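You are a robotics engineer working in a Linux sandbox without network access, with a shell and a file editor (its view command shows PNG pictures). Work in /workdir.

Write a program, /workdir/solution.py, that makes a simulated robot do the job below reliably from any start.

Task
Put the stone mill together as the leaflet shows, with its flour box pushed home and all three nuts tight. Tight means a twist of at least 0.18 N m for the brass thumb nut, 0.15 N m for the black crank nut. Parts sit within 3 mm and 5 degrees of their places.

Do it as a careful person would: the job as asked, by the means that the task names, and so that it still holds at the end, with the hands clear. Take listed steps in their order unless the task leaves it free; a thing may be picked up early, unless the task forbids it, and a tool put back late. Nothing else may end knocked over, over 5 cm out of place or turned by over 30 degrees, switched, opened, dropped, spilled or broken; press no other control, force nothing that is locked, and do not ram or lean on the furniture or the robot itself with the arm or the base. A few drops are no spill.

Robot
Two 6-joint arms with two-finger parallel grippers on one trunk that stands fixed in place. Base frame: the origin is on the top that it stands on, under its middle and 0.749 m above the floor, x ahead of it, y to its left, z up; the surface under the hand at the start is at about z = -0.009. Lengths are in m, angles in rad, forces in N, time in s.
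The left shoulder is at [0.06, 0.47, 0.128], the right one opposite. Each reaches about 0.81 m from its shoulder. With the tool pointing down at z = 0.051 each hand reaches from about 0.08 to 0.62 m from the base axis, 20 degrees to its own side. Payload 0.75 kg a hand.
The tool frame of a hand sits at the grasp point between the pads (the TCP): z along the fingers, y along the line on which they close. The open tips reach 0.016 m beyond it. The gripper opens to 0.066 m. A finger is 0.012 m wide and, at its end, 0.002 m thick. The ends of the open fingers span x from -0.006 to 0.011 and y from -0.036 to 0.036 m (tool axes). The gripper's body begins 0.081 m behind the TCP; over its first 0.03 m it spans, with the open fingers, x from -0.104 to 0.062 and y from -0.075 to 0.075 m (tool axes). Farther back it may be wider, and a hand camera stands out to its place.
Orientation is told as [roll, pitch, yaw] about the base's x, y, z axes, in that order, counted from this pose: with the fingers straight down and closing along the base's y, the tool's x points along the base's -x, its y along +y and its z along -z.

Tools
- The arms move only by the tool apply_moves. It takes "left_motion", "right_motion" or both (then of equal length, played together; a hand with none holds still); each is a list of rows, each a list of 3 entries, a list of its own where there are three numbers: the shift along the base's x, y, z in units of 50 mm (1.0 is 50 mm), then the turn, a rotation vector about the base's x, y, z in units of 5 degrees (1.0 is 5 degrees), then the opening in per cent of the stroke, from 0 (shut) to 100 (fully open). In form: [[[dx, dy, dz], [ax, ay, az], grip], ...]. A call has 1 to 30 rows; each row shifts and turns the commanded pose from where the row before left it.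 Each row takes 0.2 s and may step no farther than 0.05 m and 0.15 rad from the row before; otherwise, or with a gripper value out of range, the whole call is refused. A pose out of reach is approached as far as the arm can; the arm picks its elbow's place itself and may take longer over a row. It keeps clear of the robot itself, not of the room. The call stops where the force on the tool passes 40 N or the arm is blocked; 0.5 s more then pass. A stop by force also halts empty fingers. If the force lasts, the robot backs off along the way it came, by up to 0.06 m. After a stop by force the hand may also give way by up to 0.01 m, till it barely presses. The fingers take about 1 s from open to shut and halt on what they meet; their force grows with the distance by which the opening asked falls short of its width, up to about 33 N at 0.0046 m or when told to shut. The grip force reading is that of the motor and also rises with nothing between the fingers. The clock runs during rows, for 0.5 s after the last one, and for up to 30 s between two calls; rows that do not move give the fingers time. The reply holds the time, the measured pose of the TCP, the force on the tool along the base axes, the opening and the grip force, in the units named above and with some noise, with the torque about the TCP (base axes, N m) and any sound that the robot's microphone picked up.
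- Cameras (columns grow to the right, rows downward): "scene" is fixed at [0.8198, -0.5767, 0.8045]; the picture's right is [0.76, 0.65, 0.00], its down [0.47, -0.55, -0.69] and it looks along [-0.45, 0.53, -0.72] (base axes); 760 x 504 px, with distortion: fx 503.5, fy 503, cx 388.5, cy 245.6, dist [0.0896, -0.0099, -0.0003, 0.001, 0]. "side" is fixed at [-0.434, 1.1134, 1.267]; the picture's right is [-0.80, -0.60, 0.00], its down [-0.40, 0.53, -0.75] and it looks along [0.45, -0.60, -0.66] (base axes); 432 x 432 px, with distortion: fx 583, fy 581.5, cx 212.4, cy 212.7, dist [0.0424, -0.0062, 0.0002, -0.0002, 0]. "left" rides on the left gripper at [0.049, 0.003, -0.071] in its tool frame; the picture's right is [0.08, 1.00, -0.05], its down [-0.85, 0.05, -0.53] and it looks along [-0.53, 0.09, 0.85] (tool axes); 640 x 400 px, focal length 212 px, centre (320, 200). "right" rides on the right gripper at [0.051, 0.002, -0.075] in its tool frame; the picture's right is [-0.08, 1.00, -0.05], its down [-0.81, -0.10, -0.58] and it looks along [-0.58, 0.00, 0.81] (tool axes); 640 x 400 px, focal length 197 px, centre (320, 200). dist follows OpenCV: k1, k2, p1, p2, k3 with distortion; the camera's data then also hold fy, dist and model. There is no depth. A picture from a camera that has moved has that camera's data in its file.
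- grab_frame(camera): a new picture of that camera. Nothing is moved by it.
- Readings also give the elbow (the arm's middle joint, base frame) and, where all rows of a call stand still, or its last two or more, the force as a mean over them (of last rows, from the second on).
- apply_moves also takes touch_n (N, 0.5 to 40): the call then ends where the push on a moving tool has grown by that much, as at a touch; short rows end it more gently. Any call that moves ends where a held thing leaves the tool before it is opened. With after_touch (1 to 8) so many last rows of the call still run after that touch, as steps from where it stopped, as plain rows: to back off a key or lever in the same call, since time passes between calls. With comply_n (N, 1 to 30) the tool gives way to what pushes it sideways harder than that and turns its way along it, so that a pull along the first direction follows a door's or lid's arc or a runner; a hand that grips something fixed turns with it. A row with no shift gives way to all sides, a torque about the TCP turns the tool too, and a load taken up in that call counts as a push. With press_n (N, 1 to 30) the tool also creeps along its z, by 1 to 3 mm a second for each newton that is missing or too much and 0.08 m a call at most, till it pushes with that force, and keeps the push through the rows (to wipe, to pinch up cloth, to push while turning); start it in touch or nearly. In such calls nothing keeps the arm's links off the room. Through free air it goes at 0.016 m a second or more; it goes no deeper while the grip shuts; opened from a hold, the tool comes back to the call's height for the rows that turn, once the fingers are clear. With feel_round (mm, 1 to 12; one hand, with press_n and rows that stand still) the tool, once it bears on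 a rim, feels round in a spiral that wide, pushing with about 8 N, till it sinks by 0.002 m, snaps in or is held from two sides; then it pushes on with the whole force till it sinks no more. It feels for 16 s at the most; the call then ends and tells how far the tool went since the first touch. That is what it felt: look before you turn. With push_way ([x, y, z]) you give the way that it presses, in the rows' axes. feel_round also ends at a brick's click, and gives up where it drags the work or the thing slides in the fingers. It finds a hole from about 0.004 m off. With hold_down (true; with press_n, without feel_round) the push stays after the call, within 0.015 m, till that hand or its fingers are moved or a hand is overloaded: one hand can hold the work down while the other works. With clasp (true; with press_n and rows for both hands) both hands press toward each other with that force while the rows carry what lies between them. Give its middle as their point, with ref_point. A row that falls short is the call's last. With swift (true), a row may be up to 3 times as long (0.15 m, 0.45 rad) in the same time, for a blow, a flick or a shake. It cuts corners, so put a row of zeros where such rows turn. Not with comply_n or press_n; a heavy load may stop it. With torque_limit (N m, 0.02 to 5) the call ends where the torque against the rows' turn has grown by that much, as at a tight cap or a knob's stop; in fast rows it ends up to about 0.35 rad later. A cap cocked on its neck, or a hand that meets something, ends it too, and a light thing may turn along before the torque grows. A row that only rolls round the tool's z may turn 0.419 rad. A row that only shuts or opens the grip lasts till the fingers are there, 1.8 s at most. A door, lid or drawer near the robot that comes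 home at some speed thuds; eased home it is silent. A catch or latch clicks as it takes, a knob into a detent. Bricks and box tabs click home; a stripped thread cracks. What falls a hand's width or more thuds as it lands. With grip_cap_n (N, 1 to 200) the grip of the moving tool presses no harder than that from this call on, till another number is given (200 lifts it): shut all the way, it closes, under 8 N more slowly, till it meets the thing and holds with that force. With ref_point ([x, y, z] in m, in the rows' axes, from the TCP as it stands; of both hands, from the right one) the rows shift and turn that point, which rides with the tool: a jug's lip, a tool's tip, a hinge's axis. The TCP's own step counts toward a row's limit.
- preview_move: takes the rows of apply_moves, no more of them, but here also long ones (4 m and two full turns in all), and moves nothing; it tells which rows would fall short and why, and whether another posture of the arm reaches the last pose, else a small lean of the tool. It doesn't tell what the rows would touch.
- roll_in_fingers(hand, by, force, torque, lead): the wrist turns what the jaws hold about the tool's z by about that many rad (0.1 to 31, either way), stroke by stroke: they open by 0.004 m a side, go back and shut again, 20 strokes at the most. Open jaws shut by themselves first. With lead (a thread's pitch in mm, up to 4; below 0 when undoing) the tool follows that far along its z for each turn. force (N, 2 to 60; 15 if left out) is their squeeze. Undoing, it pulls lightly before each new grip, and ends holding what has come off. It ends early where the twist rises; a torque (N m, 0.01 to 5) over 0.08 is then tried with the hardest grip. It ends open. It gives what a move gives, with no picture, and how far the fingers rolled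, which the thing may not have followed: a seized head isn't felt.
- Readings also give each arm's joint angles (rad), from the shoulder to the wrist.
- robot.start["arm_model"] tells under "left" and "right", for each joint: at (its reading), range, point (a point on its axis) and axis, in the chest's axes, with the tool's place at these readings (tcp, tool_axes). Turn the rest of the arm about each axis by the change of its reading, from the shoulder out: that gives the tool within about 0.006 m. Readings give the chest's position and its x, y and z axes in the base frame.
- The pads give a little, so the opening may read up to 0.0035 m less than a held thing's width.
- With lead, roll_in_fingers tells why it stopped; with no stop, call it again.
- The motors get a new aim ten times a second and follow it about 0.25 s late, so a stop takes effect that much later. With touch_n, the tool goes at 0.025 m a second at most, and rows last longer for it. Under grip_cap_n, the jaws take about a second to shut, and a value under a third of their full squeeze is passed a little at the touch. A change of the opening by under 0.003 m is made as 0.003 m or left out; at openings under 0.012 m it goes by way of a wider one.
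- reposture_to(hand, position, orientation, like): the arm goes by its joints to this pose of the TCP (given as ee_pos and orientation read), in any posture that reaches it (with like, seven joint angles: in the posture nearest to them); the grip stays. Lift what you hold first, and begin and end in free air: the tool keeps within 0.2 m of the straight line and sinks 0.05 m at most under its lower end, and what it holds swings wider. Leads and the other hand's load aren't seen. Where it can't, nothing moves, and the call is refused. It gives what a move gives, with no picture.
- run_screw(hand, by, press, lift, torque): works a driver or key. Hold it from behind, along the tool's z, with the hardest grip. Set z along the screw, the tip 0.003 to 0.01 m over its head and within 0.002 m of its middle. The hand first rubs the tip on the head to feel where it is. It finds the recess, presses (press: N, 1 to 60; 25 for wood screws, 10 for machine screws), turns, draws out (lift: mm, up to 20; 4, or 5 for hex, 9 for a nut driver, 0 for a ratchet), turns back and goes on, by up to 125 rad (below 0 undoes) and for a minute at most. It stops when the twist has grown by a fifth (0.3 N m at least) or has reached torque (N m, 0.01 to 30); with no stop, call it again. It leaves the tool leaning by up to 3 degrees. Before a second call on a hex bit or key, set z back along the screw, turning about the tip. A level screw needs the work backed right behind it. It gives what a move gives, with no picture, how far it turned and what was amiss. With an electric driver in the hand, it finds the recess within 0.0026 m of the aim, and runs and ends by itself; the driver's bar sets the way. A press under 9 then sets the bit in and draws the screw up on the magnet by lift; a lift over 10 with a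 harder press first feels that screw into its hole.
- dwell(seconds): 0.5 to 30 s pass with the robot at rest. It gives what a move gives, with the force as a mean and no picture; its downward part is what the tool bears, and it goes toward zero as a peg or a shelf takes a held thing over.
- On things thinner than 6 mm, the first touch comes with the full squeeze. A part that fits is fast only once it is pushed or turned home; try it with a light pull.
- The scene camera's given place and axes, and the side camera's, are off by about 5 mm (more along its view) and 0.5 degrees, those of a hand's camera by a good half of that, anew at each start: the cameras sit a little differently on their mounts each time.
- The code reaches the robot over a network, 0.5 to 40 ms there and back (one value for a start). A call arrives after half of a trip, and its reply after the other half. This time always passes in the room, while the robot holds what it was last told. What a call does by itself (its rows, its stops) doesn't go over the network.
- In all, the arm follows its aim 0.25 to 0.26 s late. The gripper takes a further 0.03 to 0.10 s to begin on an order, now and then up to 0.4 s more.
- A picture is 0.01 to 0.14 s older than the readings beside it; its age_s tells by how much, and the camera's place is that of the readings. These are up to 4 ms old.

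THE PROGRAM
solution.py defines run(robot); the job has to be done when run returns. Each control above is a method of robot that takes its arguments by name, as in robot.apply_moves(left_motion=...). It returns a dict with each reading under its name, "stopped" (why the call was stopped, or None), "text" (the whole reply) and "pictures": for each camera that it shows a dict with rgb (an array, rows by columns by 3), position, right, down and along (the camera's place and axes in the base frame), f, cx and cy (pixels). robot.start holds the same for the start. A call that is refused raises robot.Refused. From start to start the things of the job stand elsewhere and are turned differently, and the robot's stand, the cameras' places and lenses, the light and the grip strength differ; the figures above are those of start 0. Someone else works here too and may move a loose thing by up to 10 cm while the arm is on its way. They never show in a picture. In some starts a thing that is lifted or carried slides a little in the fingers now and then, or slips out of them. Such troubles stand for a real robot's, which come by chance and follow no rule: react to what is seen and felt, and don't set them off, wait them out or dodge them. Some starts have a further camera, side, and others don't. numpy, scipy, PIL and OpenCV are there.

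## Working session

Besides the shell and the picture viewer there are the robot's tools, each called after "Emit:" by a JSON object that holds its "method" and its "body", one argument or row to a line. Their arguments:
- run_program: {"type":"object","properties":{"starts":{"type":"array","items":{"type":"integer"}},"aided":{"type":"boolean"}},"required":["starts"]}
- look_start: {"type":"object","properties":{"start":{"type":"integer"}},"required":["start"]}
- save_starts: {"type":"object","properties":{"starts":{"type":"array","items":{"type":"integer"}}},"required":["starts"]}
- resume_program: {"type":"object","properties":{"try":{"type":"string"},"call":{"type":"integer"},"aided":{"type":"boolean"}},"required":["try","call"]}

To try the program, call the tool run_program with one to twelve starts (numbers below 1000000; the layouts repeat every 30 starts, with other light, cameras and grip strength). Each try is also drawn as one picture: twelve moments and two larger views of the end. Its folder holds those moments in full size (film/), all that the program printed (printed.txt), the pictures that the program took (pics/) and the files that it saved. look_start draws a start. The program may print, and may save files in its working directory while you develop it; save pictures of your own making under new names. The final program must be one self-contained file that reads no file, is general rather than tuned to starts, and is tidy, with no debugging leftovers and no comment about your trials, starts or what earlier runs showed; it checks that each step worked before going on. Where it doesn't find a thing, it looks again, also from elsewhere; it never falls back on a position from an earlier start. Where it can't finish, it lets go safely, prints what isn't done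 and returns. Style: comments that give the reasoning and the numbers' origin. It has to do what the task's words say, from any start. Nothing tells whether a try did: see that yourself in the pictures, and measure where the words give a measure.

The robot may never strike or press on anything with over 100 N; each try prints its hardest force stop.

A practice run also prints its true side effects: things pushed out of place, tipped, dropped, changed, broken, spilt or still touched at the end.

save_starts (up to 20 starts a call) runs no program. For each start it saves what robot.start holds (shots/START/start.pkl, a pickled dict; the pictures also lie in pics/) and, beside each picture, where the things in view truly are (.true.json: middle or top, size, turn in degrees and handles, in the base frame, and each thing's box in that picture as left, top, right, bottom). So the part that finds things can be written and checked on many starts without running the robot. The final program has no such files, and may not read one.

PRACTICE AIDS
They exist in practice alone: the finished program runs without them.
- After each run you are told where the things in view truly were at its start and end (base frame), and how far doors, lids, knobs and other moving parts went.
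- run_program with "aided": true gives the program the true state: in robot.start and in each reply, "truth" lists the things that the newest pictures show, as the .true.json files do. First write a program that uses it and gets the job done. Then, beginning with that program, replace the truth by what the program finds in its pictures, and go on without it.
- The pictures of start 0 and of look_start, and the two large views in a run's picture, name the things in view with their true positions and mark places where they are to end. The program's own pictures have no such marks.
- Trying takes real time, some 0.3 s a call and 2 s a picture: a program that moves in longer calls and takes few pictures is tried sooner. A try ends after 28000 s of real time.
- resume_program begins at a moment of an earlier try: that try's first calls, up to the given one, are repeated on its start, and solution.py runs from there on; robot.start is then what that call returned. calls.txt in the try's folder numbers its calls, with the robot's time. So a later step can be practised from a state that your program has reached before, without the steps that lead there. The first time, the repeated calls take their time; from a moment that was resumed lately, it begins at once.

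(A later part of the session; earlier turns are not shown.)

```bash
cd /workdir && cat src/d_arm.py
```

```text
# ======================================================================================
# One arm: kinematics, the gripper's shape, and moving in spite of soft joints
# ======================================================================================

# Links and ranges as robot.start["arm_model"] gives them. Joints are counted here without the
# dummy third one, and on both arms in the sense of the right one.
UPPER_ARM, FOREARM, HAND = np.array([0.05955, 0.0, 0.3]), 0.3, 0.1997
# The elbow is stretched at 0.2, and the robot doesn't take its wrist through straight (0).
JOINT_LOW = np.array([-3.054, -1.815, 0.2, -3.054, 0.0, -3.054])
JOINT_HIGH = np.array([3.054, 1.222, 3.107, 3.054, 2.199, 3.054])
# Room for the readings' offsets (up to 0.09 rad) and for the command's lead over the joint.
# Near those two straight postures a millimetre at the tool takes much of a joint's way.
JOINT_LOW += [0.1, 0.1, 0.38, 0.2, 0.3, 0.2]
JOINT_HIGH -= [0.1, 0.08, 0.2, 0.2, 0.12, 0.2]
LEARNING = np.array([0.2, 0.7, 0.3, 0.12, 0.15, 0.12])  # less where the lead is mostly chance
STIFFNESS = np.array([165, 165, 165, 70, 70, 14])  # N m a radian, from a blocked tool's readings
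STROKE = 0.066
PAD = np.array([2.7, 0.0, 11.0]) * MM  # the middle of the fingers' last 10 mm, in the tool frame

# The gripper in mm (tool frame), measured in pictures that one hand took of the other. Each
# entry: z0, z1, (x0, x1, y0, y1) at z0 and at z1. A finger's y counts from its pad.
FINGER = [(-35, 16, (-19.9, 17.8, 0, 24.4), (-2.2, 7.6, 0, 1.5)),
          (-45, -35, (-30, 32, 0, 29), (-19.9, 17.8, 0, 24.4)),
          (-62, -45, (-30, 32, 0, 29), None), (-81, -62, (-22, 22, 0, 29), None)]
PALM = [(-105, -81, (-22, 22, -75, 75), None), (-230, -105, (-40, 28, -32, 32), None),
        (-115, -84, (-66, -22, -21, 21), (-52, -22, -21, 21)),
        (-145, -100, (-112, -60, -22, 22), None), (-97, -70, (37, 63, -13, 13), None)]
CAMERA = Shape([Prism(oblong(*PALM[-1][2]), *PALM[-1][:2])], spacing=400)
LINK = Shape([rod(45, -30, 330, sides=8)], spacing=400)


class Trouble(Exception):
    """A step didn't go as planned."""


class Stuck(Exception):
    """The job can't go on."""


class Moved(Trouble):
    """A part isn't where it was last known to be."""

    def __init__(self, part, how="isn't where it was"):
        super().__init__(f"the {part.name} {how}")
        self.part = part


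def gripper_blocks(opening):
    def placed(span, sign):
        return (*span[:2], *sorted(sign * (opening / 2 + y) for y in span[2:]))

    return ([(z0, z1, placed(low, sign), placed(high or low, sign))
             for z0, z1, low, high in FINGER for sign in (-1, 1)]
            + [(z0, z1, low, high or low) for z0, z1, low, high in PALM])


@functools.cache
def gripper_shape(opening):
    """The gripper as something that hides things, with 1 mm to spare; opening in mm."""
    spare = np.array([-1, 1, -1, 1])
    return Shape([Prism(oblong(*(low + spare)), z0, z1 + 1, top=oblong(*(high + spare)))
                  for z0, z1, low, high in gripper_blocks(opening)[:-1]], spacing=200)


@functools.cache
def gripper_balls(opening):
    """Balls (x, y, z, radius in m) that fill the gripper; opening in mm."""
    def spread(low, high, radius):
        inset = min(0.8 * radius, (high - low) / 2)
        count = 1 + int(np.ceil((high - low - 2.1 * radius) / (1.5 * radius)))
        return np.linspace(low + inset, high - inset, count) if count > 1 else [(low + high) / 2]

    balls = []
    for z0, z1, low, high in gripper_blocks(opening):
        z = z1
        while z > z0 + 3:
            x0, x1, y0, y1 = np.add(low, np.subtract(high, low) * (z - z0) / (z1 - z0))
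            radius = np.clip(min(y1 - y0, z1 - z0) / 1.8, 1.2, 10 if z1 > -95 else 20)
            balls += itertools.product(spread(x0, x1, radius), spread(y0, y1, radius),
                                       [max(z - 0.8 * radius, z0 + 0.8 * radius)], [radius])
            z -= max(1.5 * radius, 3)
    return np.array(balls) * MM


def fingertip_shape(opening):
    """The fingers' outline near the tips, where their inner faces fall back by 4.7 mm in 51."""
    shape = Shape([Prism(oblong(-19.9, 17.75, *sorted(sign * (opening / 2 + np.r_[4.74, 24.4]))),
                         -35, 16,
                         top=oblong(-2.23, 7.61, *sorted(sign * (opening / 2 + np.r_[0, 1.53]))))
                   for sign in (-1, 1)], spacing=0.5)
    shape.crease[:] = False
    shape.face_a[shape.points[:, 2] < -20] = 0  # farther back the fingers are curved
    return shape


def chain(joints):
    """The frames of shoulder, elbow and tool, from the shoulder's place."""
    q = np.moveaxis(joints, -1, 0)
    shoulder = turn(2, q[0]) @ turn(1, q[1])
    elbow = shoulder @ shift(*UPPER_ARM) @ turn(1, q[2])
    wrist = elbow @ shift(z=FOREARM) @ turn(2, q[3]) @ turn(1, q[4]) @ turn(2, q[5])
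    return np.array([shoulder, elbow, wrist @ shift(z=HAND)])


def unchain(poses):
    """Joint angles for tool poses from the shoulder; out of reach, the elbow is stretched."""
    wrist = apply(poses, [0, 0, -HAND])
    upper, kink = norm(UPPER_ARM), np.arctan2(UPPER_ARM[0], UPPER_ARM[2])
    bend = np.arccos(np.clip((norm(wrist) ** 2 - upper ** 2 - FOREARM ** 2)
                             / (2 * upper * FOREARM), -1, 1))
    swing = np.arctan2(wrist[..., 1], wrist[..., 0])
    reach = (np.arctan2(norm(wrist[..., :2]), wrist[..., 2])
             - np.arctan2(FOREARM * np.sin(bend), upper + FOREARM * np.cos(bend)))
    rest = inverse(turn(2, swing) @ turn(1, reach + bend)) @ poses
    return np.stack([swing, reach - kink, bend + kink, np.arctan2(rest[..., 1, 2], rest[..., 0, 2]),
                     lean(rest), np.arctan2(rest[..., 2, 1], -rest[..., 2, 0])], -1)


def slack(joints):
    """How far the joint that is nearest to its limit may still go."""
    return np.minimum(joints - JOINT_LOW, JOINT_HIGH - joints).min(-1)


def loads(joints):
    """The weight's moment on shoulder and elbow, as a share of that of the level arm."""
    elbow = np.sin(joints[..., 1] + joints[..., 2])
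    return 0.6 * np.sin(joints[..., 1] + 0.2) + 0.4 * elbow, elbow


class Arm:
    """Poses and joint angles here are the true ones, as far as calibration knows them; what
    the robot reads is called told."""

    def __init__(self, robot, side):
        self.robot, self.side = robot, side
        self.mirror = 1 if side == "right" else -1
        self.shoulder = np.add(robot.start["chest position"],
                               robot.start["arm_model"][side]["point"][1])
        # The six joints' offsets, shoulder and elbow flex, the shoulder's shift and its tilt.
        self.errors = np.zeros(13)
        self.local = np.eye(4)     # what the latest look at the mill showed to be left over
        self.grip = 100.0
        self.held = None           # a Body whose pose is given in the tool frame
        self.read(robot.start)
        self.mount = inverse(self.told_pose) @ View(robot.start["pictures"][side]).pose
        self.aim = self.told_pose  # the commanded pose, from which rows count
        self.stop = None           # why the last move was cut short
        self.learnt = np.zeros((2, 6))  # see leads()

    def read(self, reply):
        side, mirror = self.side, self.mirror
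        axes = Rotation.from_euler("xyz", reply[side + "_orientation"]).as_matrix() * [-1, 1, -1]
        self.told_pose = make_pose(axes, reply[side + "_ee_pos"])
        self.told = np.delete(reply[side + "_joint angles"], 2) * [mirror, 1, 1, mirror, 1, mirror]
        self.opening = reply[side + "_grip_width"]
        self.reply = reply

    def root(self, errors):
        return nudged(shift(*self.shoulder), np.r_[errors[8:], 0])

    def frames(self, joints):
        return self.local @ self.root(self.errors) @ chain(joints)

    def forward(self, joints):
        return self.frames(joints)[2]

    def solve(self, poses):
        return unchain(inverse(self.local @ self.root(self.errors)) @ poses)

    def solve_told(self, pose):
        return unchain(shift(*-self.shoulder) @ pose)

    def corrected(self, told, told_pose, errors):
        """The true pose for readings; the pose is told more finely than the angles."""
        joints = told + errors[:6]
        joints[1:3] += errors[6:8] * loads(told)
        return (self.root(errors) @ chain(joints)[2]
                @ inverse(shift(*self.shoulder) @ chain(told)[2]) @ told_pose)

    @property
    def pose(self):
        return self.local @ self.corrected(self.told, self.told_pose, self.errors)

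    @property
    def joints(self):
        return self.solve(self.pose)

    def balls(self, joints, opening=None):
        """Centres (a set for each row of joints) and radii of balls that fill the arm."""
        gripper = gripper_balls(round((self.opening if opening is None else opening) / MM))
        shoulder, elbow, tool = self.frames(joints)
        shares = np.linspace(0.2, 1, 9)[:, None]
        centres = [apply(tool, gripper[:, :3]), apply(shoulder, shares * UPPER_ARM),
                   apply(elbow, (shares - 0.1) * FOREARM * UP)]
        return np.concatenate(centres, -2), np.r_[gripper[:, 3], [0.045] * 18]

    def bodies(self, pose=None, opening=None):
        """The gripper, its camera and the two long links, as things in the way."""
        pose = self.pose if pose is None else pose
        shoulder, elbow, _ = self.frames(self.solve(pose))
        return [Body("gripper", gripper_shape(round((opening or self.opening) / MM)), pose),
                Body("camera", CAMERA, pose), Body("forearm", LINK, elbow),
                Body("upper arm", LINK, shoulder @ turn(1, 0.2))]

    def find_mount(self, picture):
        """Correct the camera's place on the hand from where it sees the open fingertips."""
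        view = View(picture, self.mount)
        tips = Body("fingertips", fingertip_shape(self.opening / MM), np.eye(4))
        scores = cv2.blur(view.shift_scores(*view.edges(tips), 25), (5, 5))
        middle = np.array([0, 0, 0.005])
        ray = view.rays(view.project(middle) + cv2.minMaxLoc(scores)[3] - 25)
        guess = shift(*(view.eye + ray * norm(middle - view.eye) - middle))
        fit = fit_pose([view], [tips.at(guess)], [0.003] * 3 + [0.005] * 3,
                       spreads=(8, 6, 4, 3, 2, 1), prior=np.eye(4))
        return fit.support, inverse(fit.pose) @ self.mount

    def leads(self, joints):
        """How far the command is ahead of each joint as it slides backward, and forward: a
        rough rule from moving the joints to and fro, plus what this arm's moves have shown."""
        shoulder, elbow = loads(joints)
        sag = np.array([0, -0.026 * shoulder, -0.006 * elbow, 0, 0, 0])
        friction = np.array([0.003, 0.004 + 0.02 * abs(shoulder), 0.01, 0.003, 0.005, 0.003])
        return np.sort([sag - friction, sag + friction] + self.learnt, axis=0)

    @property
    def lead(self):
        return self.solve_told(self.aim) - self.solve_told(self.told_pose)

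    def follow(self, path, opening=None, touching=False, rest=0, torques=0.0, **options):
        """Go through rows of joint angles; False if the call was cut short. A joint stays put
        till its command is ahead by what friction takes, so that lead is added as it sets off.
        The motors count in steps of 0.0015 rad; less than that isn't worth setting off for."""
        if opening is not None:
            self.grip = float(np.clip(100 * opening / STROKE, 0, 100))
        if self.stop and len(path):
            self.restate_aim()
        before = self.joints
        offsets = self.solve_told(self.told_pose) - before
        lead, sliding, aims = np.clip(self.lead, *self.leads(before)), np.zeros(6), []
        for joints in path:
            share = np.clip(np.abs(joints - before) / 0.002, 0, 1)
            lead += share * (np.choose(joints > before, self.leads(joints)) - lead)
            sliding += share * (np.sign(joints - before) - sliding)
            aims.append(shift(*self.shoulder) @ chain(joints + offsets + lead + torques / STIFFNESS)[2])
            before = joints
        arrived = self.command(aims, rest, **options)
        if arrived and not touching:
            misses = self.lead - self.leads(self.joints)
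            self.learnt += LEARNING * np.clip([-sliding, sliding], 0, 1) * misses.clip(-0.02, 0.02)
            self.learnt = self.learnt.clip(-LEARNING / 20, LEARNING / 20)
        return arrived

    def command(self, aims, rest=0, **options):
        """Pass the commanded pose through aims, then stand still for some rows."""
        steps = []
        for aim in aims:
            step = step_between(self.aim, aim)
            count = 1 + int(max(norm(step[:3]) / 0.049, norm(step[3:]) / 0.148))
            steps += [step / count] * count
            self.aim = aim
        rows = [[list(step[:3] / 0.05), list(step[3:] / (5 * DEG)), self.grip]
                for step in steps + [np.zeros(6)] * rest]
        for first in range(0, len(rows), 30):
            self.read(self.robot.apply_moves(**{self.side + "_motion": rows[first:first + 30]},
                                             **options))
            stop = self.reply["stopped"] or ("out of reach" in self.reply["text"]) * "out of reach"
            self.stop = stop or self.stop
            if self.held and stop:  # empty fingers take a second to shut
                self.read(self.robot.dwell(seconds=1))
            if self.held and self.opening < 0.0012:  # the thinnest wall reads 0.0025 m
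                part, self.held = self.held.at(self.pose @ self.held.pose), None
                raise Moved(part, "slipped out of the fingers")
            if stop:
                return False
        return True

    def restate_aim(self):
        """Rows add up with some drift, and a stop takes the command back to about where the
        tool rests. A posture is absolute."""
        if self.stop:
            resting = self.solve_told(self.told_pose) + self.leads(self.joints).mean(0)
            self.aim, self.stop = shift(*self.shoulder) @ chain(resting)[2], None
        angles = Rotation.from_matrix(self.aim[:3, :3] * [-1, 1, -1]).as_euler("xyz")
        with contextlib.suppress(self.robot.Refused):
            self.read(self.robot.reposture_to(
                hand=self.side, position=list(self.aim[:3, 3]), orientation=list(angles),
                like=self.reply[self.side + "_joint angles"]))

    def line(self, goal, speed=0.08, start=None):
        """Poses along the straight way to a pose, one for each row of 0.2 s."""
        start = self.pose if start is None else start
        step = step_between(start, goal)
        count = 1 + int(max(norm(step[:3]), 0.12 * norm(step[3:])) / (0.2 * speed))
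        return [nudged(start, step * (k + 1) / count) for k in range(count)]

    def trace(self, poses, **options):
        path = self.solve(np.array(poses))
        if slack(path).min() < min(slack(self.joints), 0) - 0.15:
            raise Trouble(f"the {self.side} arm doesn't reach there")
        return self.follow(path, **options)

    def move(self, goal, speed=0.08, **options):
        return self.trace(self.line(goal, speed), **options)

    def rates(self, point):
        """How a point (tool frame) shifts and turns with each joint: 6 x 6."""
        here, *moved = self.forward(self.joints + 1e-4 * np.eye(7, 6, -1)) @ shift(*point)
        return np.transpose([step_between(here, pose) / 1e-4 for pose in moved])

    def push(self, goal, point, force):
        """Move against a force that is expected at a point. The arm is softer across its reach
        than along it, so merely aiming farther would push askew and tip the wrist."""
        return self.move(goal, 0.005, touching=True, torques=force @ self.rates(point)[:3])

    def wriggle(self, goal, point, radius, twist, rows=24):
        """Move to a pose while a point (tool frame) circles and twists about the vertical.
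        Shoulder and elbow take no part in that: friction would make them jump as they turn back."""
        start = self.pose
        shares = np.arange(1, rows + 1) / rows
        path = self.solve(np.array([nudged(start, s * step_between(start, goal)) for s in shares]))
        rates = self.rates(point) * [1, 0, 0, 1, 1, 1]
        weights = np.diag([1, 1, 0.1, 0.02, 0.02, 0.1])
        phase = np.arange(rows) * 2 * np.pi / 6
        swell = np.sin(np.pi * shares).clip(0) ** 0.3
        steps = np.outer(radius * np.cos(phase), np.eye(6)[0]) + np.outer(radius * np.sin(phase), np.eye(6)[1])
        steps[:, 5] = twist * np.sin(0.62 * phase)
        path += swell[:, None] * steps @ (np.linalg.pinv(weights @ rates) @ weights).T
        return self.follow(path, touching=True)

    def set_opening(self, opening, **options):
        self.follow([], opening, touching=True, rest=2, **options)

    def settle(self, goal, tolerance=0.0007, speed=0.05, **options):
        """Move, and correct what friction has left over; the height matters less."""
        for _ in range(5):
            self.move(goal, speed, **options)
            if norm(step_between(self.pose, goal) * [1, 1, 0.4, 0.04, 0.04, 0.04]) < tolerance:
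                break
```

```bash
cd /workdir && cat src/e_bench.py src/f_mill.py
```

```text
# ======================================================================================
# What stands on the table, and ways for the arms between it
# ======================================================================================

TRAVEL_ROOM = 0.03  # on the way the tool sags by up to 0.02 m and cuts corners
TALLEST = 0.155    # of the loose things: the spindle in its block
PARKED = np.array([0, -0.55, 1.7, 0, 1.7, 0])


@functools.cache
def sparse_points(shape):
    """Points on the shape's edges, about 6 mm apart."""
    return shape.points[np.unique(np.round(shape.points / 6), axis=0, return_index=True)[1]]


def gap_to(bodies, part):
    points = part.to_world(sparse_points(part.shape))
    return min(body.distance(points).min() for body in bodies)


class Bench:
    def __init__(self, robot):
        self.robot = robot
        self.arms = [Arm(robot, "left"), Arm(robot, "right")]
        self.table = 0.0   # the table's height and the parts' scale, till they are measured
        self.scale = 1.0
        self.mill = []     # the base, then the parts fitted so far
        self.loose = []    # what else is on the table
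        self.doubtful = []  # loose parts that may lie another way up than they seemed to
        self.shunned = []  # arms with joint angles that have given trouble in this step
        self.unseen = 0.0  # how tall the things may be that haven't been found yet
        self.fixtures = [Body("mast", MAST, np.eye(4))]
        self.fixtures += [Body(arm.side, ARM_FOOT, shift(*arm.shoulder[:2])) for arm in self.arms]
        self.chance = np.random.default_rng(0)

    def other(self, arm):
        return self.arms[arm is self.arms[0]]

    def nearest(self, point):
        return min(self.arms, key=lambda arm: norm(arm.shoulder - point))

    def things(self):
        return self.fixtures + self.mill + self.loose

    def others(self, part):
        return [body for body in self.things() if body is not part]

    def named(self, name):
        return next(body for body in self.mill + self.loose if body.name == name)

    def room(self, arm, joints, opening=None, held=None, ignore=(), floor=0.0, other=None):
        """For each row of joint angles, the gap (up to 0.05 m) between everything else and the
        arm with the held part. The table counts as lower by floor; other stands for the other
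        arm's bodies where it will be elsewhere by then."""
        joints = np.atleast_2d(joints)
        centres, radii = arm.balls(joints, opening)
        gripper = len(radii) - 18
        # The robot keeps its gripper some centimetres off its own upper arm.
        own = norm(centres[:, :gripper:3, None] - centres[:, None, gripper:gripper + 9:2])
        own = (own - radii[:gripper:3, None]).min((1, 2)) - 0.075
        if held is not None:
            points = apply(arm.forward(joints), held.to_world(sparse_points(held.shape)))
            centres = np.concatenate([centres, points], 1)
            radii = np.r_[radii, np.zeros(points.shape[1])]
        gaps = np.minimum(centres[..., 2] - radii - self.table - self.unseen + floor, 0.05)
        gaps[:, gripper:gripper + 9] = 0.05  # the upper arm never points down
        for body in [*self.things(), *(self.other(arm).bodies() if other is None else other)]:
            if body not in ignore:
                near = norm(centres - body.middle) - radii < body.radius + gaps.min(1)[:, None]
                if body.name == arm.side:
                    near[:, gripper:gripper + 9] = False
                if near.any():
                    reach = np.broadcast_to(radii, near.shape)[near]
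                    gaps[near] = np.minimum(gaps[near], body.distance(centres[near]) - reach)
        return np.minimum(gaps.min(1), own)

    def way_out(self, arm, joints):
        """Joint angles, 0.01 m apart, on the roomiest straight way out into free air."""
        pose, ways = arm.forward(joints), []
        inward = unit((arm.shoulder - pose[:3, 3]) * [1, 1, 0])
        for way in unit(np.array([UP, -pose[:3, 2], UP + inward, 0.2 * UP + inward])):
            path = arm.solve(shift(*np.outer(way, np.arange(0, 0.2, 0.01))) @ pose)
            room = np.where(slack(path) > -0.1, self.room(arm, path, held=arm.held), 0)
            last = np.argmax(room.clip(None, TRAVEL_ROOM))
            if room[0] >= TRAVEL_ROOM:
                return path[:1]
            crowding = np.exp(-room[:last + 1] / 0.004).sum() + 100 * (TRAVEL_ROOM - room[last]).clip(0)
            ways.append((crowding, path[:last + 1]))
        return min(ways, key=lambda way: way[0])[1]

    def stations_near(self, arm, end, count):
        """Joint angles to pass: over an end, toward the shoulder, folded up, and some at random."""
        pose = arm.forward(end)
        inward = unit((arm.shoulder - pose[:3, 3]) * [1, 1, 0])
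        rise, back = combinations([0.03, 0.07, 0.13, 0.2, 0.28, 0.36], [0, 0.08, 0.2])
        steps = [*(rise[:, None] * UP + back[:, None] * inward), -0.06 * pose[:3, 2],
                 *self.chance.normal([0, 0, 0.1], 0.08, (count, 3))]
        folded = np.r_[end[0], PARKED[1:5], end[5]]
        folding = np.linspace(end, folded, count) + self.chance.normal(0, 0.15, (count, 6))
        stations = np.vstack([arm.solve(shift(*np.transpose(steps)) @ pose), folded, folding,
                              end - np.outer([0.1, 0.25, 0.5], np.eye(6)[1])])
        return stations[(slack(stations) > 0) & (self.room(arm, stations, held=arm.held) > 0.012)]

    def route(self, arm, ends, wanted, count):
        """Joint angles to pass on the shortest way with the wanted room; None if none is found."""
        def length(a, b):
            return np.abs((a - b) * [0.5, 0.5, 0.4, 0.25, 0.25, 0.12]).sum(-1)

        @functools.cache
        def clear(i, j):
            way = np.linspace(stations[i], stations[j], 2 + int(length(*stations[[i, j]]) / 0.025))
            # Where an end is cramped, the way has to gain room as it leaves that end.
            needed = np.min(end_room - 0.002 + 100 * wanted ** 2 * length(way[:, None], ends), 1)
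            return np.all(self.room(arm, way, held=arm.held) > np.minimum(needed, wanted))

        end_room = self.room(arm, ends, held=arm.held)
        stations = np.vstack([ends, *(self.stations_near(arm, end, count) for end in ends)])
        legs = length(stations[:, None], stations) + 0.15  # each stop takes time
        for _ in range(25 * count):
            before, way = dijkstra(legs, indices=1, return_predecessors=True)[1], [0]
            while before[way[-1]] >= 0:
                way.append(before[way[-1]])
            blocked = [(i, j) for i, j in zip(way, way[1:]) if not clear(i, j)]
            if not blocked:
                return stations[way] if len(way) > 1 else None
            for i, j in blocked:
                legs[i, j] = legs[j, i] = np.inf

    def travel(self, arm, goal, opening=None):
        """Go to joint angles, gathering speed gently after each station and losing it before.
        The fingers go to a new opening only in free air."""
        leaving = self.way_out(arm, arm.joints)
        if opening is not None and abs(min(opening, STROKE) - arm.opening) > 0.002:
            arm.follow(leaving[1:])
            arm.set_opening(opening)
            leaving = self.way_out(arm, arm.joints)
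        arriving = self.way_out(arm, goal)[::-1]
        for wanted, count, speed in ((TRAVEL_ROOM, 10, 1.0), (0.016, 30, 0.4)):
            stations = self.route(arm, np.array([leaving[-1], arriving[0]]), wanted, count)
            if stations is not None:
                break
        else:
            self.shunned.append((arm, goal))
            raise Trouble(f"there is no clear way for the {arm.side} arm")
        path = [*leaving[1:]]
        for start, end in zip(stations, stations[1:]):
            poses = arm.forward(np.linspace(start, end, 9))
            steps = np.array([step_between(a, b) for a, b in zip(poses, poses[1:])])
            count = 8 / speed * max(norm(steps[:, :3]).max() / 0.04, norm(steps[:, 3:]).max() / 0.13,
                            np.abs(end - start).max() / 1.6)
            if count > 0.02:
                pace = np.r_[0.25, 0.6, np.ones(max(int(count - 0.7), 0)), 0.6, 0.25]
                path += [start + (end - start) * share for share in np.cumsum(pace) / pace.sum()]
        arrived = arm.follow(path)
        arm.restate_aim()
        if not arrived or len(arriving) > 1 and not arm.follow(arriving):
            self.shunned.append((arm, goal))
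            raise Trouble(f"the {arm.side} arm was stopped on its way")

    def park(self, arm):
        """Fold the arm up over its own side of the table."""
        if np.abs(arm.joints - PARKED).max() > 0.25:
            self.travel(arm, PARKED, None if arm.held else STROKE)

    def lookouts(self, arm, point, distances, dips, rolls=(0,), slant=20):
        """Joint angles from which the hand's camera sees a point, with the distance, the
        sight's dip and bearing, and the roll about it. The sight passes the fingertips at a
        slant of 27 degrees to the fingers; at a smaller one they don't hide the point."""
        distance, dip, bearing, roll = combinations(distances, np.radians(dips),
                                                    np.arange(24) * 15 * DEG, np.radians(rolls))
        poses = (shift(*point) @ turn(2, bearing) @ turn(1, np.pi / 2 + dip) @ turn(2, roll)
                 @ shift(z=-distance) @ turn(1, slant * DEG) @ shift(*-arm.mount[:3, 3]))
        joints = arm.solve(poses)
        usable = slack(joints) > 0.08
        return [values[usable] for values in (joints, distance, dip, bearing, roll)]

    def go_to_best(self, arm, joints, costs, room=0.025):
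        """Take the open hand to the cheapest joint angles with room and a way; give their index."""
        order, tries = np.argsort(costs), 0
        for first in range(0, len(order), 40):
            batch = order[first:first + 40]
            for index in batch[self.room(arm, joints[batch], STROKE) > room]:
                try:
                    self.travel(arm, joints[index], STROKE)
                    return index
                except Trouble:
                    tries += 1
                    if tries == 4:
                        raise
        raise Trouble(f"the {arm.side} arm has no room there")

    def look(self, arm):
        """A picture from the hand's camera, placed by the calibrated arm."""
        picture = self.robot.grab_frame(camera=arm.side)["pictures"][arm.side]
        return View(picture, arm.pose @ arm.mount, arm.bodies()[:1] + self.other(arm).bodies())


# ======================================================================================
# Finding the mill's base, and calibrating both arms on it
# ======================================================================================

def table_grid(cell, height):
    """Points that cover everything within reach of the arms."""
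    x, y = np.meshgrid(np.arange(-0.4, 0.85, cell), np.arange(-0.9, 0.9, cell), indexing="ij")
    return np.stack([x, y, np.full_like(x, height)], -1)


def peaks(scores, apart, least):
    """Indices of local maxima, highest first."""
    found = np.argwhere((scores == ndimage.maximum_filter(scores, apart)) & (scores > least))
    return sorted(map(tuple, found), key=lambda index: -scores[index])


class Sighting:
    """A picture of the base with the arm's readings, and where the base seems to be in it."""

    def __init__(self, arm, view):
        self.arm, self.told, self.told_pose, self.view = arm, arm.told, arm.told_pose, view

    def measure(self, base, reach=0):
        tool = self.arm.corrected(self.told, self.told_pose, self.arm.errors)
        self.view.blockers[0].pose, self.view.pose = tool, tool @ self.arm.mount
        guess = sight_search(self.view, base, reach) if reach else base.pose
        fit = fit_pose([self.view], [base.at(guess)], [0.02] * 3 + [0.1] * 3,
                       spreads=(5, 3, 2, 1.3, 0.8))
        self.base, self.scale = fit.pose, base.scale
        self.good = fit.support > 0.46 and fit.count > 150
        # No set of offsets explains the arm to better than 0.3 mm and 2 mrad.
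        spread = (np.linalg.inv(fit.information + np.eye(6))
                  + np.diag([0.0003] * 3 + [0.002] * 3) ** 2)
        self.weights = self.good * np.linalg.cholesky(np.linalg.inv(spread)).T


class MillFinder(Bench):
    def fixed_views(self):
        blockers = [body for arm in self.arms for body in arm.bodies()] + self.fixtures
        return [View(self.robot.grab_frame(camera=name)["pictures"][name], blockers=blockers)
                for name in ("scene", "side") if name in self.robot.start["pictures"]]

    def find_base(self, views):
        """Try the base's edges on each large patch that is warmer in colour than the table."""
        grid = table_grid(0.005, 0.055)
        fits = []
        for view in views:
            colour = view.sample(view.project(grid))
            shown = view.shows(grid.reshape(-1, 3)).reshape(grid.shape[:2])
            warmth = (colour[..., 0] - colour[..., 2]) / (colour.sum(2) + 30)
            ahead = shown & (norm(grid[..., :2] - [0.3, 0]) < 0.35)
            if not ahead.any():
                continue
            warm = np.float32(shown & (warmth > np.median(warmth[ahead]) + 0.03))
            patches = cv2.GaussianBlur(warm, (0, 0), 7) - cv2.GaussianBlur(warm, (0, 0), 25)
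            for index in peaks(patches, 15, 0.12)[:6]:
                base = Body("base", BASE, shift(*grid[index][:2], self.table))
                poses = base.pose @ turn(2, np.arange(0, 360, 8) * DEG)
                for _, pose in search([view], base, poses, 0.05, 0.005)[:3]:
                    fits += [(fit_pose([view], [Body("base", BASE, pose, scale)],
                                       [0.02, 0.02, 0.001, 0, 0, 0.2]), scale)
                             for scale in (0.94, 0.99, 1.04)]
        fits = [(fit, scale) for fit, scale in fits if fit.count > 120 and fit.support > 0.38]
        fits.sort(key=lambda found: -found[0].support)
        return [Body("base", BASE, fit.pose, scale) for k, (fit, scale) in enumerate(fits)
                if all(norm(fit.pose[:3, 3] - other.pose[:3, 3]) > 0.05 for other, _ in fits[:k])]

    def calibrate(self, base):
        """Look at the base in many postures. That gives the joints' offsets, the cameras'
        seats, and the base's pose and size. Gives the pictures; None if it isn't the base."""
        self.mill, self.scale = [base], base.scale
        sightings, seats = [], {arm: arm.mount for arm in self.arms}
        for arm in sorted(self.arms, key=lambda arm: norm(arm.shoulder - base.middle)):
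            joints, distance = self.lookouts(arm, base.middle, (0.21, 0.26, 0.32),
                                             range(30, 90, 10), range(-180, 180, 30), 22)[:2]
            novelty, mounts = np.minimum(1, 2 - np.abs(joints[:, 5])), []
            for count in range(10):
                self.go_to_best(arm, joints, 5 * distance - novelty)
                novelty = np.minimum(novelty if count else 9,
                                     norm((joints - arm.joints) * [1, 1, 1, 1, 1, 0.4]))
                sightings.append(Sighting(arm, self.look(arm)))
                sightings[-1].measure(base, 50 if count < 3 else 20)
                mounts.append(arm.find_mount(sightings[-1].view.picture))
                seats[arm] = max(mounts, key=lambda found: found[0])[1]
                self.adjust(sightings, seats)
                if sum(not sighting.good for sighting in sightings[-count - 1:]) > 4:
                    self.park(arm)
                    return None
            self.park(arm)
        views = [sighting.view for sighting in sightings]
        for last in (False, True):
            for sighting in sightings:
                sighting.measure(base)
            self.adjust(sightings, seats)
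            placed = [view for view in views if self.anchor(view) is not None]
            if not last:
                self.find_front(placed)
        return placed

    def adjust(self, sightings, seats):
        """Least squares over all sightings so far; seats are the cameras' by the fingertips."""
        base = self.mill[0]
        start, scale = base.pose, base.scale
        # Expected sizes: of the base's error so far; then of Arm.errors and the seat's error.
        of_arm = [0.05] * 6 + [0.005] * 2 + [0.008, 0.003, 0.0015, 0.007, 0.007]
        sizes = np.r_[[0.015] * 3, 0.05, 0.04, (of_arm + [0.001] * 3 + [0.007] * 3) * 2]

        def unpack(shares):
            values = shares * sizes
            arms = {arm: (part[:13], nudged(seats[arm], part[13:]))
                    for arm, part in zip(self.arms, np.split(values[5:], 2))}
            return nudged(start, np.r_[values[:3], 0, 0, values[3]]), scale + values[4], arms

        def misses(shares):
            pose, size, arms = unpack(shares)
            rows = [shares]
            for sighting in sightings:
                errors, mount = arms[sighting.arm]
                tool = sighting.arm.corrected(sighting.told, sighting.told_pose, errors)
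                seen = inverse(tool @ mount) @ pose
                seen[:3, 3] *= sighting.scale / size
                miss = sighting.weights @ step_between(sighting.view.pose @ seen, sighting.base)
                rows.append(miss / (1 + miss @ miss / 20) ** 0.35)  # a false fit counts little
            return np.concatenate(rows)

        result = least_squares(misses, np.zeros(len(sizes)), ftol=1e-4, max_nfev=40)
        base.pose, base.scale, arms = unpack(result.x)
        self.scale, self.table = base.scale, base.pose[2, 3]
        for arm in self.arms:
            arm.errors, arm.mount = arms[arm]

    def anchor(self, view, others=()):
        """Correct a picture's camera by the mill in it; gives that correction, or None."""
        firm = [body for body in self.mill if body.name not in TURNING]
        fit = fit_pose([view], firm, [0.003] * 3 + [0.008] * 3, spreads=(4, 2.5, 1.5, 0.8),
                       others=[*others, *(body for body in self.things() if body not in firm)])
        if fit.support < 0.3 or fit.count < 60:
            return None
        correction = self.mill[0].pose @ inverse(fit.pose)
        view.pose = correction @ view.pose
        return correction

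    def find_front(self, views):
        """But for the opening for the flour box, the base looks much the same from both sides."""
        base, evidence = self.mill[0], 0.0
        for view, side in itertools.product(views, (-1, 1)):
            points = base.to_world(np.transpose(combinations([side * FRONT], [-41, 41],
                                                             range(12, 46, 3))))
            points = points[view.shows(points, [base])]
            if len(points):
                weight = match_edges(view, points, np.tile(UP, (len(points), 1)), 1.0)[1]
                evidence += side * np.sum(weight - 0.25)
        if evidence < 0:
            base.pose = base.pose @ shift(2 * BASE.middle[0] * self.scale * MM) @ turn(2, np.pi)
```

```bash
cd /workdir && cat src/g_survey.py src/h_plans.py
```

```text
# ======================================================================================
# Finding the leaflet's stand and the loose parts
# ======================================================================================

CELL = 0.003
LAYERS = (0.005, 0.014, 0.026, 0.04, 0.056)  # heights that tell the parts' outlines apart


def spun(body, yaws):
    """Its poses when turned about the vertical through its middle."""
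    return shift(*body.middle) @ turn(2, yaws) @ shift(*-body.middle) @ body.pose


def overlap(a, b):
    """Whether two bodies share more room than errors of measurement would explain."""
    apart = norm((a.middle - b.middle)[:2])
    return apart < 0.015 or apart < a.radius + b.radius and any(
        np.mean(one.distance(other.to_world(sparse_points(other.shape))) < 0.001) > 0.25
        for one, other in ((a, b), (b, a)))


def paper_map(view):
    """Where a picture shows white with fine print on it."""
    white = view.smooth.min(2)
    paper = cv2.morphologyEx(white, cv2.MORPH_CLOSE, np.ones((25, 25)))
    ink = cv2.morphologyEx(white, cv2.MORPH_BLACKHAT, np.ones((7, 7))) > 30
    return np.float32(ramp(paper / np.percentile(white, 99), 0.75, 0.92) * ramp(blur(ink, 7), 0.02, 0.15))


def likely_places(layers, part):
    """Cells, best first, where the layers are full within a part and empty round it."""
    steps = np.arange(-(reach := int((part.radius + 0.014) / CELL)), reach + 1) * CELL
    z, x, y = np.meshgrid(LAYERS, steps, steps, indexing="ij")
    scores, grid = [], table_grid(CELL, 0)
    for yaw in np.arange(0, np.pi, 15 * DEG):
        gap = part.at(turn(2, yaw) @ part.pose).distance(np.stack([x, y, z], -1))
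        inside, around = gap < 0.002, (gap > 0.006) & (gap < 0.014)
        kernels = np.float32(inside / inside.sum() - around / around.sum())
        scores.append(sum(cv2.filter2D(layer, -1, kernel) for layer, kernel in zip(layers, kernels)))
    return peaks(np.max(scores, 0) * (norm(grid) < 0.8), 13, 0.05)


class Surveyor(MillFinder):
    def fit_leaflet(self, views, poses, spreads):
        """The leaflet, if its sheet's edges suit the pictures near one of the poses."""
        def best(guesses):
            fits = [(fit_pose(views, [Body("sheet", SHEET, pose, scale)],
                              [0.02, 0.02, 0.001, 0, 0, 0.1], self.mill, spreads), scale)
                    for pose, scale in guesses]
            return max(fits, key=lambda found: found[0].support, default=(Fit(np.eye(4)), 1))

        fit, _ = best((pose, 1) for pose in poses)
        fit, scale = best((fit.pose, scale) for scale in np.arange(0.92, 1.1, 0.025))
        return [Body("leaflet", LEAFLET, fit.pose, scale)] * bool(len(poses) and fit.support > 0.55)

    def leaflet_places(self, views):
        """Poses at which the pictures agree on a printed sheet of its size and lean."""
        grid, maps = table_grid(0.015, self.table), [paper_map(view) for view in views]
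        rows, layers = apply(SHEET_FRAME, np.outer([30, 90, 150, 210, 270, 350], [0, 1, 0])) * MM, []
        for row in rows:
            points = (grid + row * UP).reshape(-1, 3)
            shown = np.array([view.shows(points) for view in views])
            paper = [view.sample(view.project(points), image) for view, image in zip(views, maps)]
            layers.append(((shown * paper).sum(0) / (shown.sum(0) + 1)).reshape(grid.shape[:2]))
        everywhere, poses, scores = shift(*grid.reshape(-1, 3).T), [], []
        for trials in (everywhere @ turn(2, yaw * DEG) for yaw in range(0, 360, 6)):
            facing = np.sum(trials[:, :2, 1] * (trials[:, :2, 3] - [0.3, 0]), 1) > 0
            trials, score = trials[facing], 0
            for (row, layer), x in itertools.product(zip(rows, layers), np.linspace(-0.27, 0.27, 7)):
                cells = (apply(trials, row + [x, 0, 0]) - grid[0, 0])[:, :2] / 0.015
                weight = 1 / 25 if abs(x) < 0.21 and row[2] < 0.265 else -0.5 / 17
                score += weight * ndimage.map_coordinates(layer, cells.T, order=1)
            poses.append(trials[score > 0.15])
            scores.append(score[score > 0.15])
        poses, scores = np.concatenate(poses), np.concatenate(scores)
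        ends, places = apply(poses, [[-0.2, 0, 0], [0.2, 0, 0]]), []
        while scores.any() and len(places) < 10:
            places.append(poses[scores.argmax()])
            scores[norm(ends - ends[scores.argmax()]).max(1) < 0.08] = 0
        return places

    def read_table(self, view):
        """For each pixel: how much it looks like each material (warm, black, green, speckled),
        and whether it shows the table's plane rather than something known."""
        u, v = np.meshgrid(*(np.arange(1.5, size, 4) for size in view.size))
        rays = view.rays(np.c_[u.ravel(), v.ravel()])
        points = view.eye + rays * (view.eye[2] - self.table) / np.maximum(-rays[:, 2:], 0.15)
        shown = (view.shows(points, self.things()) & (rays[:, 2] < -0.15)).reshape(u.shape)
        near = shown & (norm(points - [0.25, 0, 0]) < 0.5).reshape(u.shape)
        # Logarithms of brightness, of red over blue, and of green over both.
        tints = np.log(view.smooth + 20) @ np.float32([[1 / 3, 1, -0.5], [1 / 3, 0, 1], [1 / 3, -1, -0.5]])
        coarse = tints[2::4, 2::4]
        usual = table = np.median(coarse[near] if near.sum() > 100 else coarse.reshape(-1, 3), 0)
        for spread in (24, 12, 8):  # the bare table's own look follows the light and soft shadows
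            bare = shown * np.exp(-np.sum(((coarse - table) / [0.3, 0.08, 0.05]) ** 2, 2))
            table = usual + (blur(bare[..., None] * (coarse - usual), spread)
                             / (blur(bare, spread)[..., None] + 0.002))
        bright, warm, green = np.moveaxis(tints - cv2.resize(table, view.size), -1, 0)
        grain = np.sqrt(blur((bright - blur(bright, 2)) ** 2, 1.5))
        shown = cv2.resize(cv2.erode(np.float32(shown), None), view.size)
        materials = [ramp(warm, 0.12, 0.28), ramp(-bright, 0.35, 0.7) * ramp(np.hypot(warm, green), 0.2, 0.1),
                     ramp(green - warm / 2, 0.06, 0.16),
                     ramp(grain, 0.03, 0.07) * ramp(blur(bright, 2), -0.8, -0.5) * ramp(warm, 0.45, 0.3)]
        return np.float32(np.dstack([*materials, np.ones_like(shown)]) * shown[..., None])

    def carve(self, views):
        """For each material and layer, a map of where all pictures show that material."""
        grid = table_grid(CELL, self.table)
        sums = np.zeros((len(LAYERS), *grid.shape[:2], 5), np.float32)
        for view in views:
            materials = self.read_table(view)
            weight = np.float32(np.minimum(0.3 / norm(grid - view.eye), 1) ** 2)[..., None]
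            for layer, height in zip(sums, LAYERS):
                layer += weight * view.sample(view.project(grid + height * UP), materials)
        return np.moveaxis(sums[..., :4] / (sums[..., 4:] + 0.15), -1, 0) ** 2

    def match(self, part, views, reach):
        """Put the part where its edges suit the five nearest pictures; give how well."""
        probes = part.to_world(part.shape.corners[::5])
        views = sorted(views, key=lambda view: -self.sharpness(view, probes).sum()
                       + norm(view.eye - part.middle))[:5]
        looks = 1 if lean(part.pose) > 0.5 else 24 if part.name in STONES else LOOKS[part.name]
        for yaws in (range(0, 360 // looks, 15), [-8, -4, 0, 4, 8] if looks < 24 else [0]):
            score, part.pose = search(views, part, spun(part, np.radians(yaws)), reach, 0.003,
                                      self.things())[0]
        return 0 if any(overlap(part, other) for other in self.loose) else score

    def identify(self, names, views, toppled=False):
        """Those of the named parts that the pictures show, each at a place of its own."""
        layers, found = self.carve(views), []
        for name in dict.fromkeys(names):
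            models = ways_to_lie(name, self.scale) if toppled else [laid_down(name, self.scale)]
            material, tries = layers[MATERIALS.get(name, 0)], 8 if LOOKS[name] > 2 else 4
            for model, index in ((model, index) for model in models
                                 for index in likely_places(material, model)[:tries]):
                part = model.at(shift(*table_grid(CELL, self.table)[index]) @ model.pose)
                score = self.match(part, views, 0.015)
                # The two stones differ by 3 mm in height, and the runner is the warmer in colour.
                warmth = blur(np.sqrt(layers[0, 1]), 6)[index] - 0.2
                found.append((score + {"bed": -0.3, "runner": 0.3}.get(name, 0) * min(warmth, 0.2), part))
        places, scores, parts = [], np.zeros((len(names), len(found))), {}
        for score, part in sorted(found, key=lambda item: -item[0]):
            place = next((k for k, other in enumerate(places) if overlap(part, other)), len(places))
            places += [part] * (place == len(places))
            if score > 0.64 and parts.setdefault((part.name, place), part) is part:
                scores[np.equal(names, part.name), place] = score
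        chosen = [parts[names[row], place] for row, place
                  in zip(*linear_sum_assignment(scores, maximize=True)) if scores[row, place]]
        return [part for part in chosen
                if not any(overlap(part, other) for other in chosen if other.radius > part.radius)]

    def find(self, names, views=(), near=None):
        """Find the named parts, first near a place if one is given, with more and more pictures.
        The last round begins afresh, in case something was moved meanwhile."""
        points, views = table_grid(0.03, self.table + 0.01).reshape(-1, 3), list(views)
        points = points[(norm(points) < 0.73) & (points[:, 0] > -0.13)
                        & (np.min([body.distance(points) for body in self.things()], 0) > 0)]
        rounds = [(points, views, 2, 0.012), (points, views, 2.5, 0.004), (points, [], 4, 0.004)]
        if near is not None:
            rounds.insert(0, (points[np.argsort(norm(points - near))[:80]], views, 2.5, 0.06))
        self.unseen = TALLEST if "block" in names else 0.055
        for wanted, views, times, least in rounds:
            toppled = near is not None or not views
            self.survey(wanted, views, times, least)
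            parts = self.identify(names, views, toppled)
            if len(parts) == len(names):
                self.loose, self.unseen = self.loose + parts, 0.0
                self.doubtful += [part for part in parts if toppled and part.name in TOPPLED]
                return parts
        seen = [part.name for part in parts]
        missing = sorted({name for name in names if names.count(name) > seen.count(name)})
        raise Stuck("this is nowhere to be seen: " + ", ".join(missing))

    def sharpness(self, view, points):
        """How well a picture shows points: fully from 0.3 m, where a nut is 17 px wide."""
        return view.shows(points, self.things()) * np.minimum(0.3 / norm(points - view.eye), 1) ** 3

    def survey(self, points, views, times, least):
        """Add pictures till the points have each been seen well so many times, or till no
        picture is left that would add the least share of that."""
        need = np.full(len(points), float(times)) - sum(self.sharpness(view, points) for view in views)
        for arm in sorted(self.arms, key=lambda arm: norm(points.mean(0) - arm.shoulder)):
            swing, reach, height, tilt, yaw = combinations(
                np.arange(-1.2, 2.1, 0.3) * arm.mirror, (0.18, 0.3, 0.42, 0.54), (0.2, 0.26),
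                (-0.2, 0.3), (-1.3, 0, 1.3))
            joints = arm.solve(shift(*arm.shoulder[:2], self.table) @ turn(2, swing)
                               @ shift(reach, 0, height) @ turn(1, np.pi - tilt) @ turn(2, yaw))
            joints = joints[slack(joints) > 0.05]
            joints = joints[self.room(arm, joints) > TRAVEL_ROOM]
            trial, gains = View(self.robot.start["pictures"][arm.side]), []
            for tool in arm.forward(joints):
                trial.pose, trial.blockers = tool @ arm.mount, [arm.bodies()[0].at(tool)]
                gains.append(self.sharpness(trial, points))
            own = norm(points - arm.shoulder) < norm(points - self.other(arm).shoulder) + 0.15
            while gains and (gain := (own * np.minimum(need, gains).clip(0)).mean(1) / 2).max() > least:
                self.go_to_best(arm, joints, 0.1 * norm(joints - arm.joints) - gain / gain.max())
                views.append(self.look(arm))
                need -= self.sharpness(views[-1], points) + 0.02
            self.park(arm)


# ======================================================================================
# Choosing the arm, the hold and, where one move won't do, a place to set a part down
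# ======================================================================================

TAKE_SPARE, DROP_SPARE = 0.016, 0.010  # the fingers' opening beyond a part's width
HOVER = 0.03                           # how far over its first gate a carried part arrives


@functools.cache
def hold_poses(shape, scale, hold, steepest):
    about, slant, flip, tilt = np.radians(combinations(hold.turns, hold.slants, [0, 180],
                                                       range(-steepest, steepest + 1, 10)))
    poses = (shift(hold.axis * scale * MM) @ turn(2, about) @ shift(*np.multiply(hold.point, scale * MM))
             @ turn(0, slant) @ turn(2, flip) @ turn(1, np.pi + tilt) @ shift(*-PAD))
    # Leaning fingers must not cut into a curved wall by more than the pads give.
    fingers = fingertip_shape(hold.width * scale).points[::6] * MM
    return [pose for pose in poses if shape.distance(apply(pose, fingers) / (scale * MM)).min() > -1.7]


def upside_down(part):
    return lean(part.pose) > 135 * DEG


def grasps(part, holds=None):
    """All tool poses (in the part's frame) that hold it, with each one's width and cost."""
    steepest = 160 if upside_down(part) else 70
    found = [(pose, hold.width * part.scale * MM, hold.cost) for hold in holds or HOLDS[part.name]
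             for pose in hold_poses(part.shape, part.scale, hold, steepest)]
    return map(np.array, zip(*found))


def alike(name, pose):
    """All poses in which a part looks as it does in this one."""
    return pose @ turn(2, np.arange(LOOKS[name]) * 2 * np.pi / LOOKS[name])


def most_like(pose, poses):
    return poses[np.sum(poses[:, :3, :3] * pose[:3, :3], (1, 2)).argmax()]


class Plan:
    def __init__(self, cost=np.inf, arm=None, grasp=None, width=None, goal=None):
        self.cost, self.arm, self.grasp, self.width, self.goal = cost, arm, grasp, width, goal


class Planner(Surveyor):
    def in_mill(self, place, yaw=0.0):
        return self.mill[0].pose @ shift(*np.multiply(place, self.scale * MM)) @ turn(2, yaw)

    def strain(self, arm, tools, way):
        """What it costs to work at tool poses and along a way from them: infinite out of reach;
        high for a leaning tool, a joint near its limit, a long reach (a soft, sticky arm),
        or a reach past the mast between the arms."""
        joints = arm.solve(tools)
        least = np.minimum(slack(joints), slack(arm.solve(shift(*way) @ tools)))
        cost = (np.pi - lean(tools)) ** 2 + 2 * loads(joints)[0] + 2 * np.exp(-np.abs(least) / 0.12)
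        past_mast = ramp(tools[..., 1, 3] * arm.mirror, -0.1, 0.1) * (joints[..., 0] * arm.mirror > 1.35)
        cost += 8 * past_mast
        for bad in (bad for side, bad in self.shunned if side is arm):
            cost += 2 * np.exp(-norm((joints - bad) * [2, 2, 2, 2, 2, 1]) ** 2)
        return np.where(least > 0.03, cost, np.inf)

    def effort(self, arm, tools, openings, way, ignore, other=()):
        """The strain, and more where the open gripper has little room beside other things."""
        cost = self.strain(arm, tools, way)
        openings = np.broadcast_to(np.minimum(openings, STROKE), cost.shape)
        for opening, gone in itertools.product(np.unique(openings), np.arange(0.003, norm(way), 0.03)):
            chosen = np.isfinite(cost) & (openings == opening)
            if chosen.any():
                poses, back = np.unique(tools[chosen].round(5), axis=0, return_inverse=True)
                room = self.room(arm, arm.solve(shift(*gone * unit(way)) @ poses), opening,
                                 ignore=ignore, floor=0.003, other=other)[back.ravel()]
                spread = 0.005 if gone < 0.01 else 0.008
                cost[chosen] += np.where(room > 0.002, 2 * np.exp(-np.abs(room) / spread), np.inf)
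        return cost

    def lift_way(self, part):
        """The spindle has to come out of its block first."""
        return UP * (0.06 if part.name == "spindle" else 0.045)

    def plan(self, part, goals, way, now=None, holds=None):
        """The cheapest way to bring a part (from the pose now) to one of the goals in one move."""
        holds, widths, extra = grasps(part, holds)
        now, best = part.pose if now is None else now, Plan()
        for arm in self.arms:
            take = self.effort(arm, now @ holds, widths + TAKE_SPARE, self.lift_way(part), [part])
            able = np.flatnonzero(np.isfinite(take))
            if len(able):
                cost = (extra + take / 2)[able] + self.effort(arm, goals[:, None] @ holds[able],
                                                              widths[able] + DROP_SPARE, way, [part])
                goal, k = np.unravel_index(cost.argmin(), cost.shape)
                if cost.min() < best.cost:
                    best = Plan(cost.min(), arm, holds[able[k]], widths[able[k]], goals[goal])
        return best

    def lane(self):
        """The room that the box needs in front of the mill."""
        return Body("lane", LANE, self.mill[0].pose, self.scale)

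    def free_places(self, part, on_side=False):
        """Poses for a part on the table between the arms, two fingers' width from all else."""
        model = laid_down(part.name, part.scale, *TOPPLED.get(part.name, [])[:on_side])
        x, y, z = combinations(np.arange(0.12, 0.55, 0.035), np.arange(-0.42, 0.43, 0.035),
                               [self.table + 0.005])
        room = np.min([body.distance(np.c_[x, y, z]) - 0.02 * (body is self.mill[0])
                       for body in [*self.others(part), self.lane()]], 0)
        free = room > norm(model.to_world(model.shape.corners)[:, :2]).max() + 0.025
        looks = 1 if on_side else LOOKS[part.name]
        yaws = np.radians(range(0, 360 // looks, 15 if looks > 1 else 20))
        places = shift(x[free], y[free], self.table)[:, None] @ turn(2, yaws) @ model.pose
        return places.reshape(-1, 4, 4)

    def plan_by_table(self, part, goals, way):
        """A move to a free place from which the goals are reached; its cost is that of both.
        A part that is upside down comes to lie on its side."""
        holds, widths, extra = grasps(part)
        places, lift = self.free_places(part, bool(upside_down(part))), self.lift_way(part)
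        there, onward = [], []
        for arm in self.arms:
            take = self.effort(arm, part.pose @ holds, widths + TAKE_SPARE, lift, [part])
            put = self.effort(arm, goals[:, None] @ holds, widths + DROP_SPARE, way, [part]).min(0)
            for costs, known in ((there, take / 2), (onward, extra + put)):
                few = np.argsort(known)[:40]
                between = self.strain(arm, places[:, None] @ holds[few], lift)
                costs.append((known[few] + between / 2).min(1))
        rough, best = np.min(there, 0) + np.min(onward, 0), Plan()
        for _ in range(12):
            if not len(rough) or rough.min() >= best.cost - 1:
                break
            place = places[rough.argmin()]
            rough[norm(places[:, :3, 3] - place[:3, 3]) < 0.05] = np.inf
            first = self.plan(part, alike(part.name, place), lift)
            first.cost = first.cost / 2 + self.plan(part, goals, way, place).cost
            best = min(best, first, key=lambda plan: plan.cost)
        return best

    def plan_drag(self, part):
        """Where to hook the shut fingertips 4 mm deep into a flat part's hole, and where to drag
        it: nearer to the shoulder and into the open."""
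        best, cramped = Plan(), min(gap_to(self.others(part), part) - 0.002, 0.01)
        about, tilt = np.radians(combinations(range(0, 360, 15), range(-65, 66, 10)))
        lowest = shift(-PAD[0] + 0.0049 * np.sign(tilt), 0, -0.016)  # the tips' lower corner
        ways = 0.07 * turn(2, np.arange(0, 360, 30) * DEG)[:, :3, 0]
        for way, hole, arm in itertools.product(ways, part.shape.holes, self.arms):
            gaps = [gap_to(self.others(part), part.at(shift(*share * way) @ part.pose))
                    for share in (0.3, 0.6, 1)]
            cost = 30 * way @ unit(part.middle - arm.shoulder) - 40 * min(gaps[-1], 0.04)
            if part.shape.high[2] < 20 and min(gaps) > cramped:
                point = np.r_[hole.middle[:2], part.shape.high[2] - 4] * part.scale * MM
                hooks = shift(*point) @ turn(2, about) @ turn(1, np.pi + tilt) @ lowest
                costs = cost + self.effort(arm, part.pose @ hooks, 0, way, [part])
                if costs.min() < best.cost:
                    best = Plan(costs.min(), arm, hooks[costs.argmin()], 0, shift(*way) @ part.pose)
        return best
```

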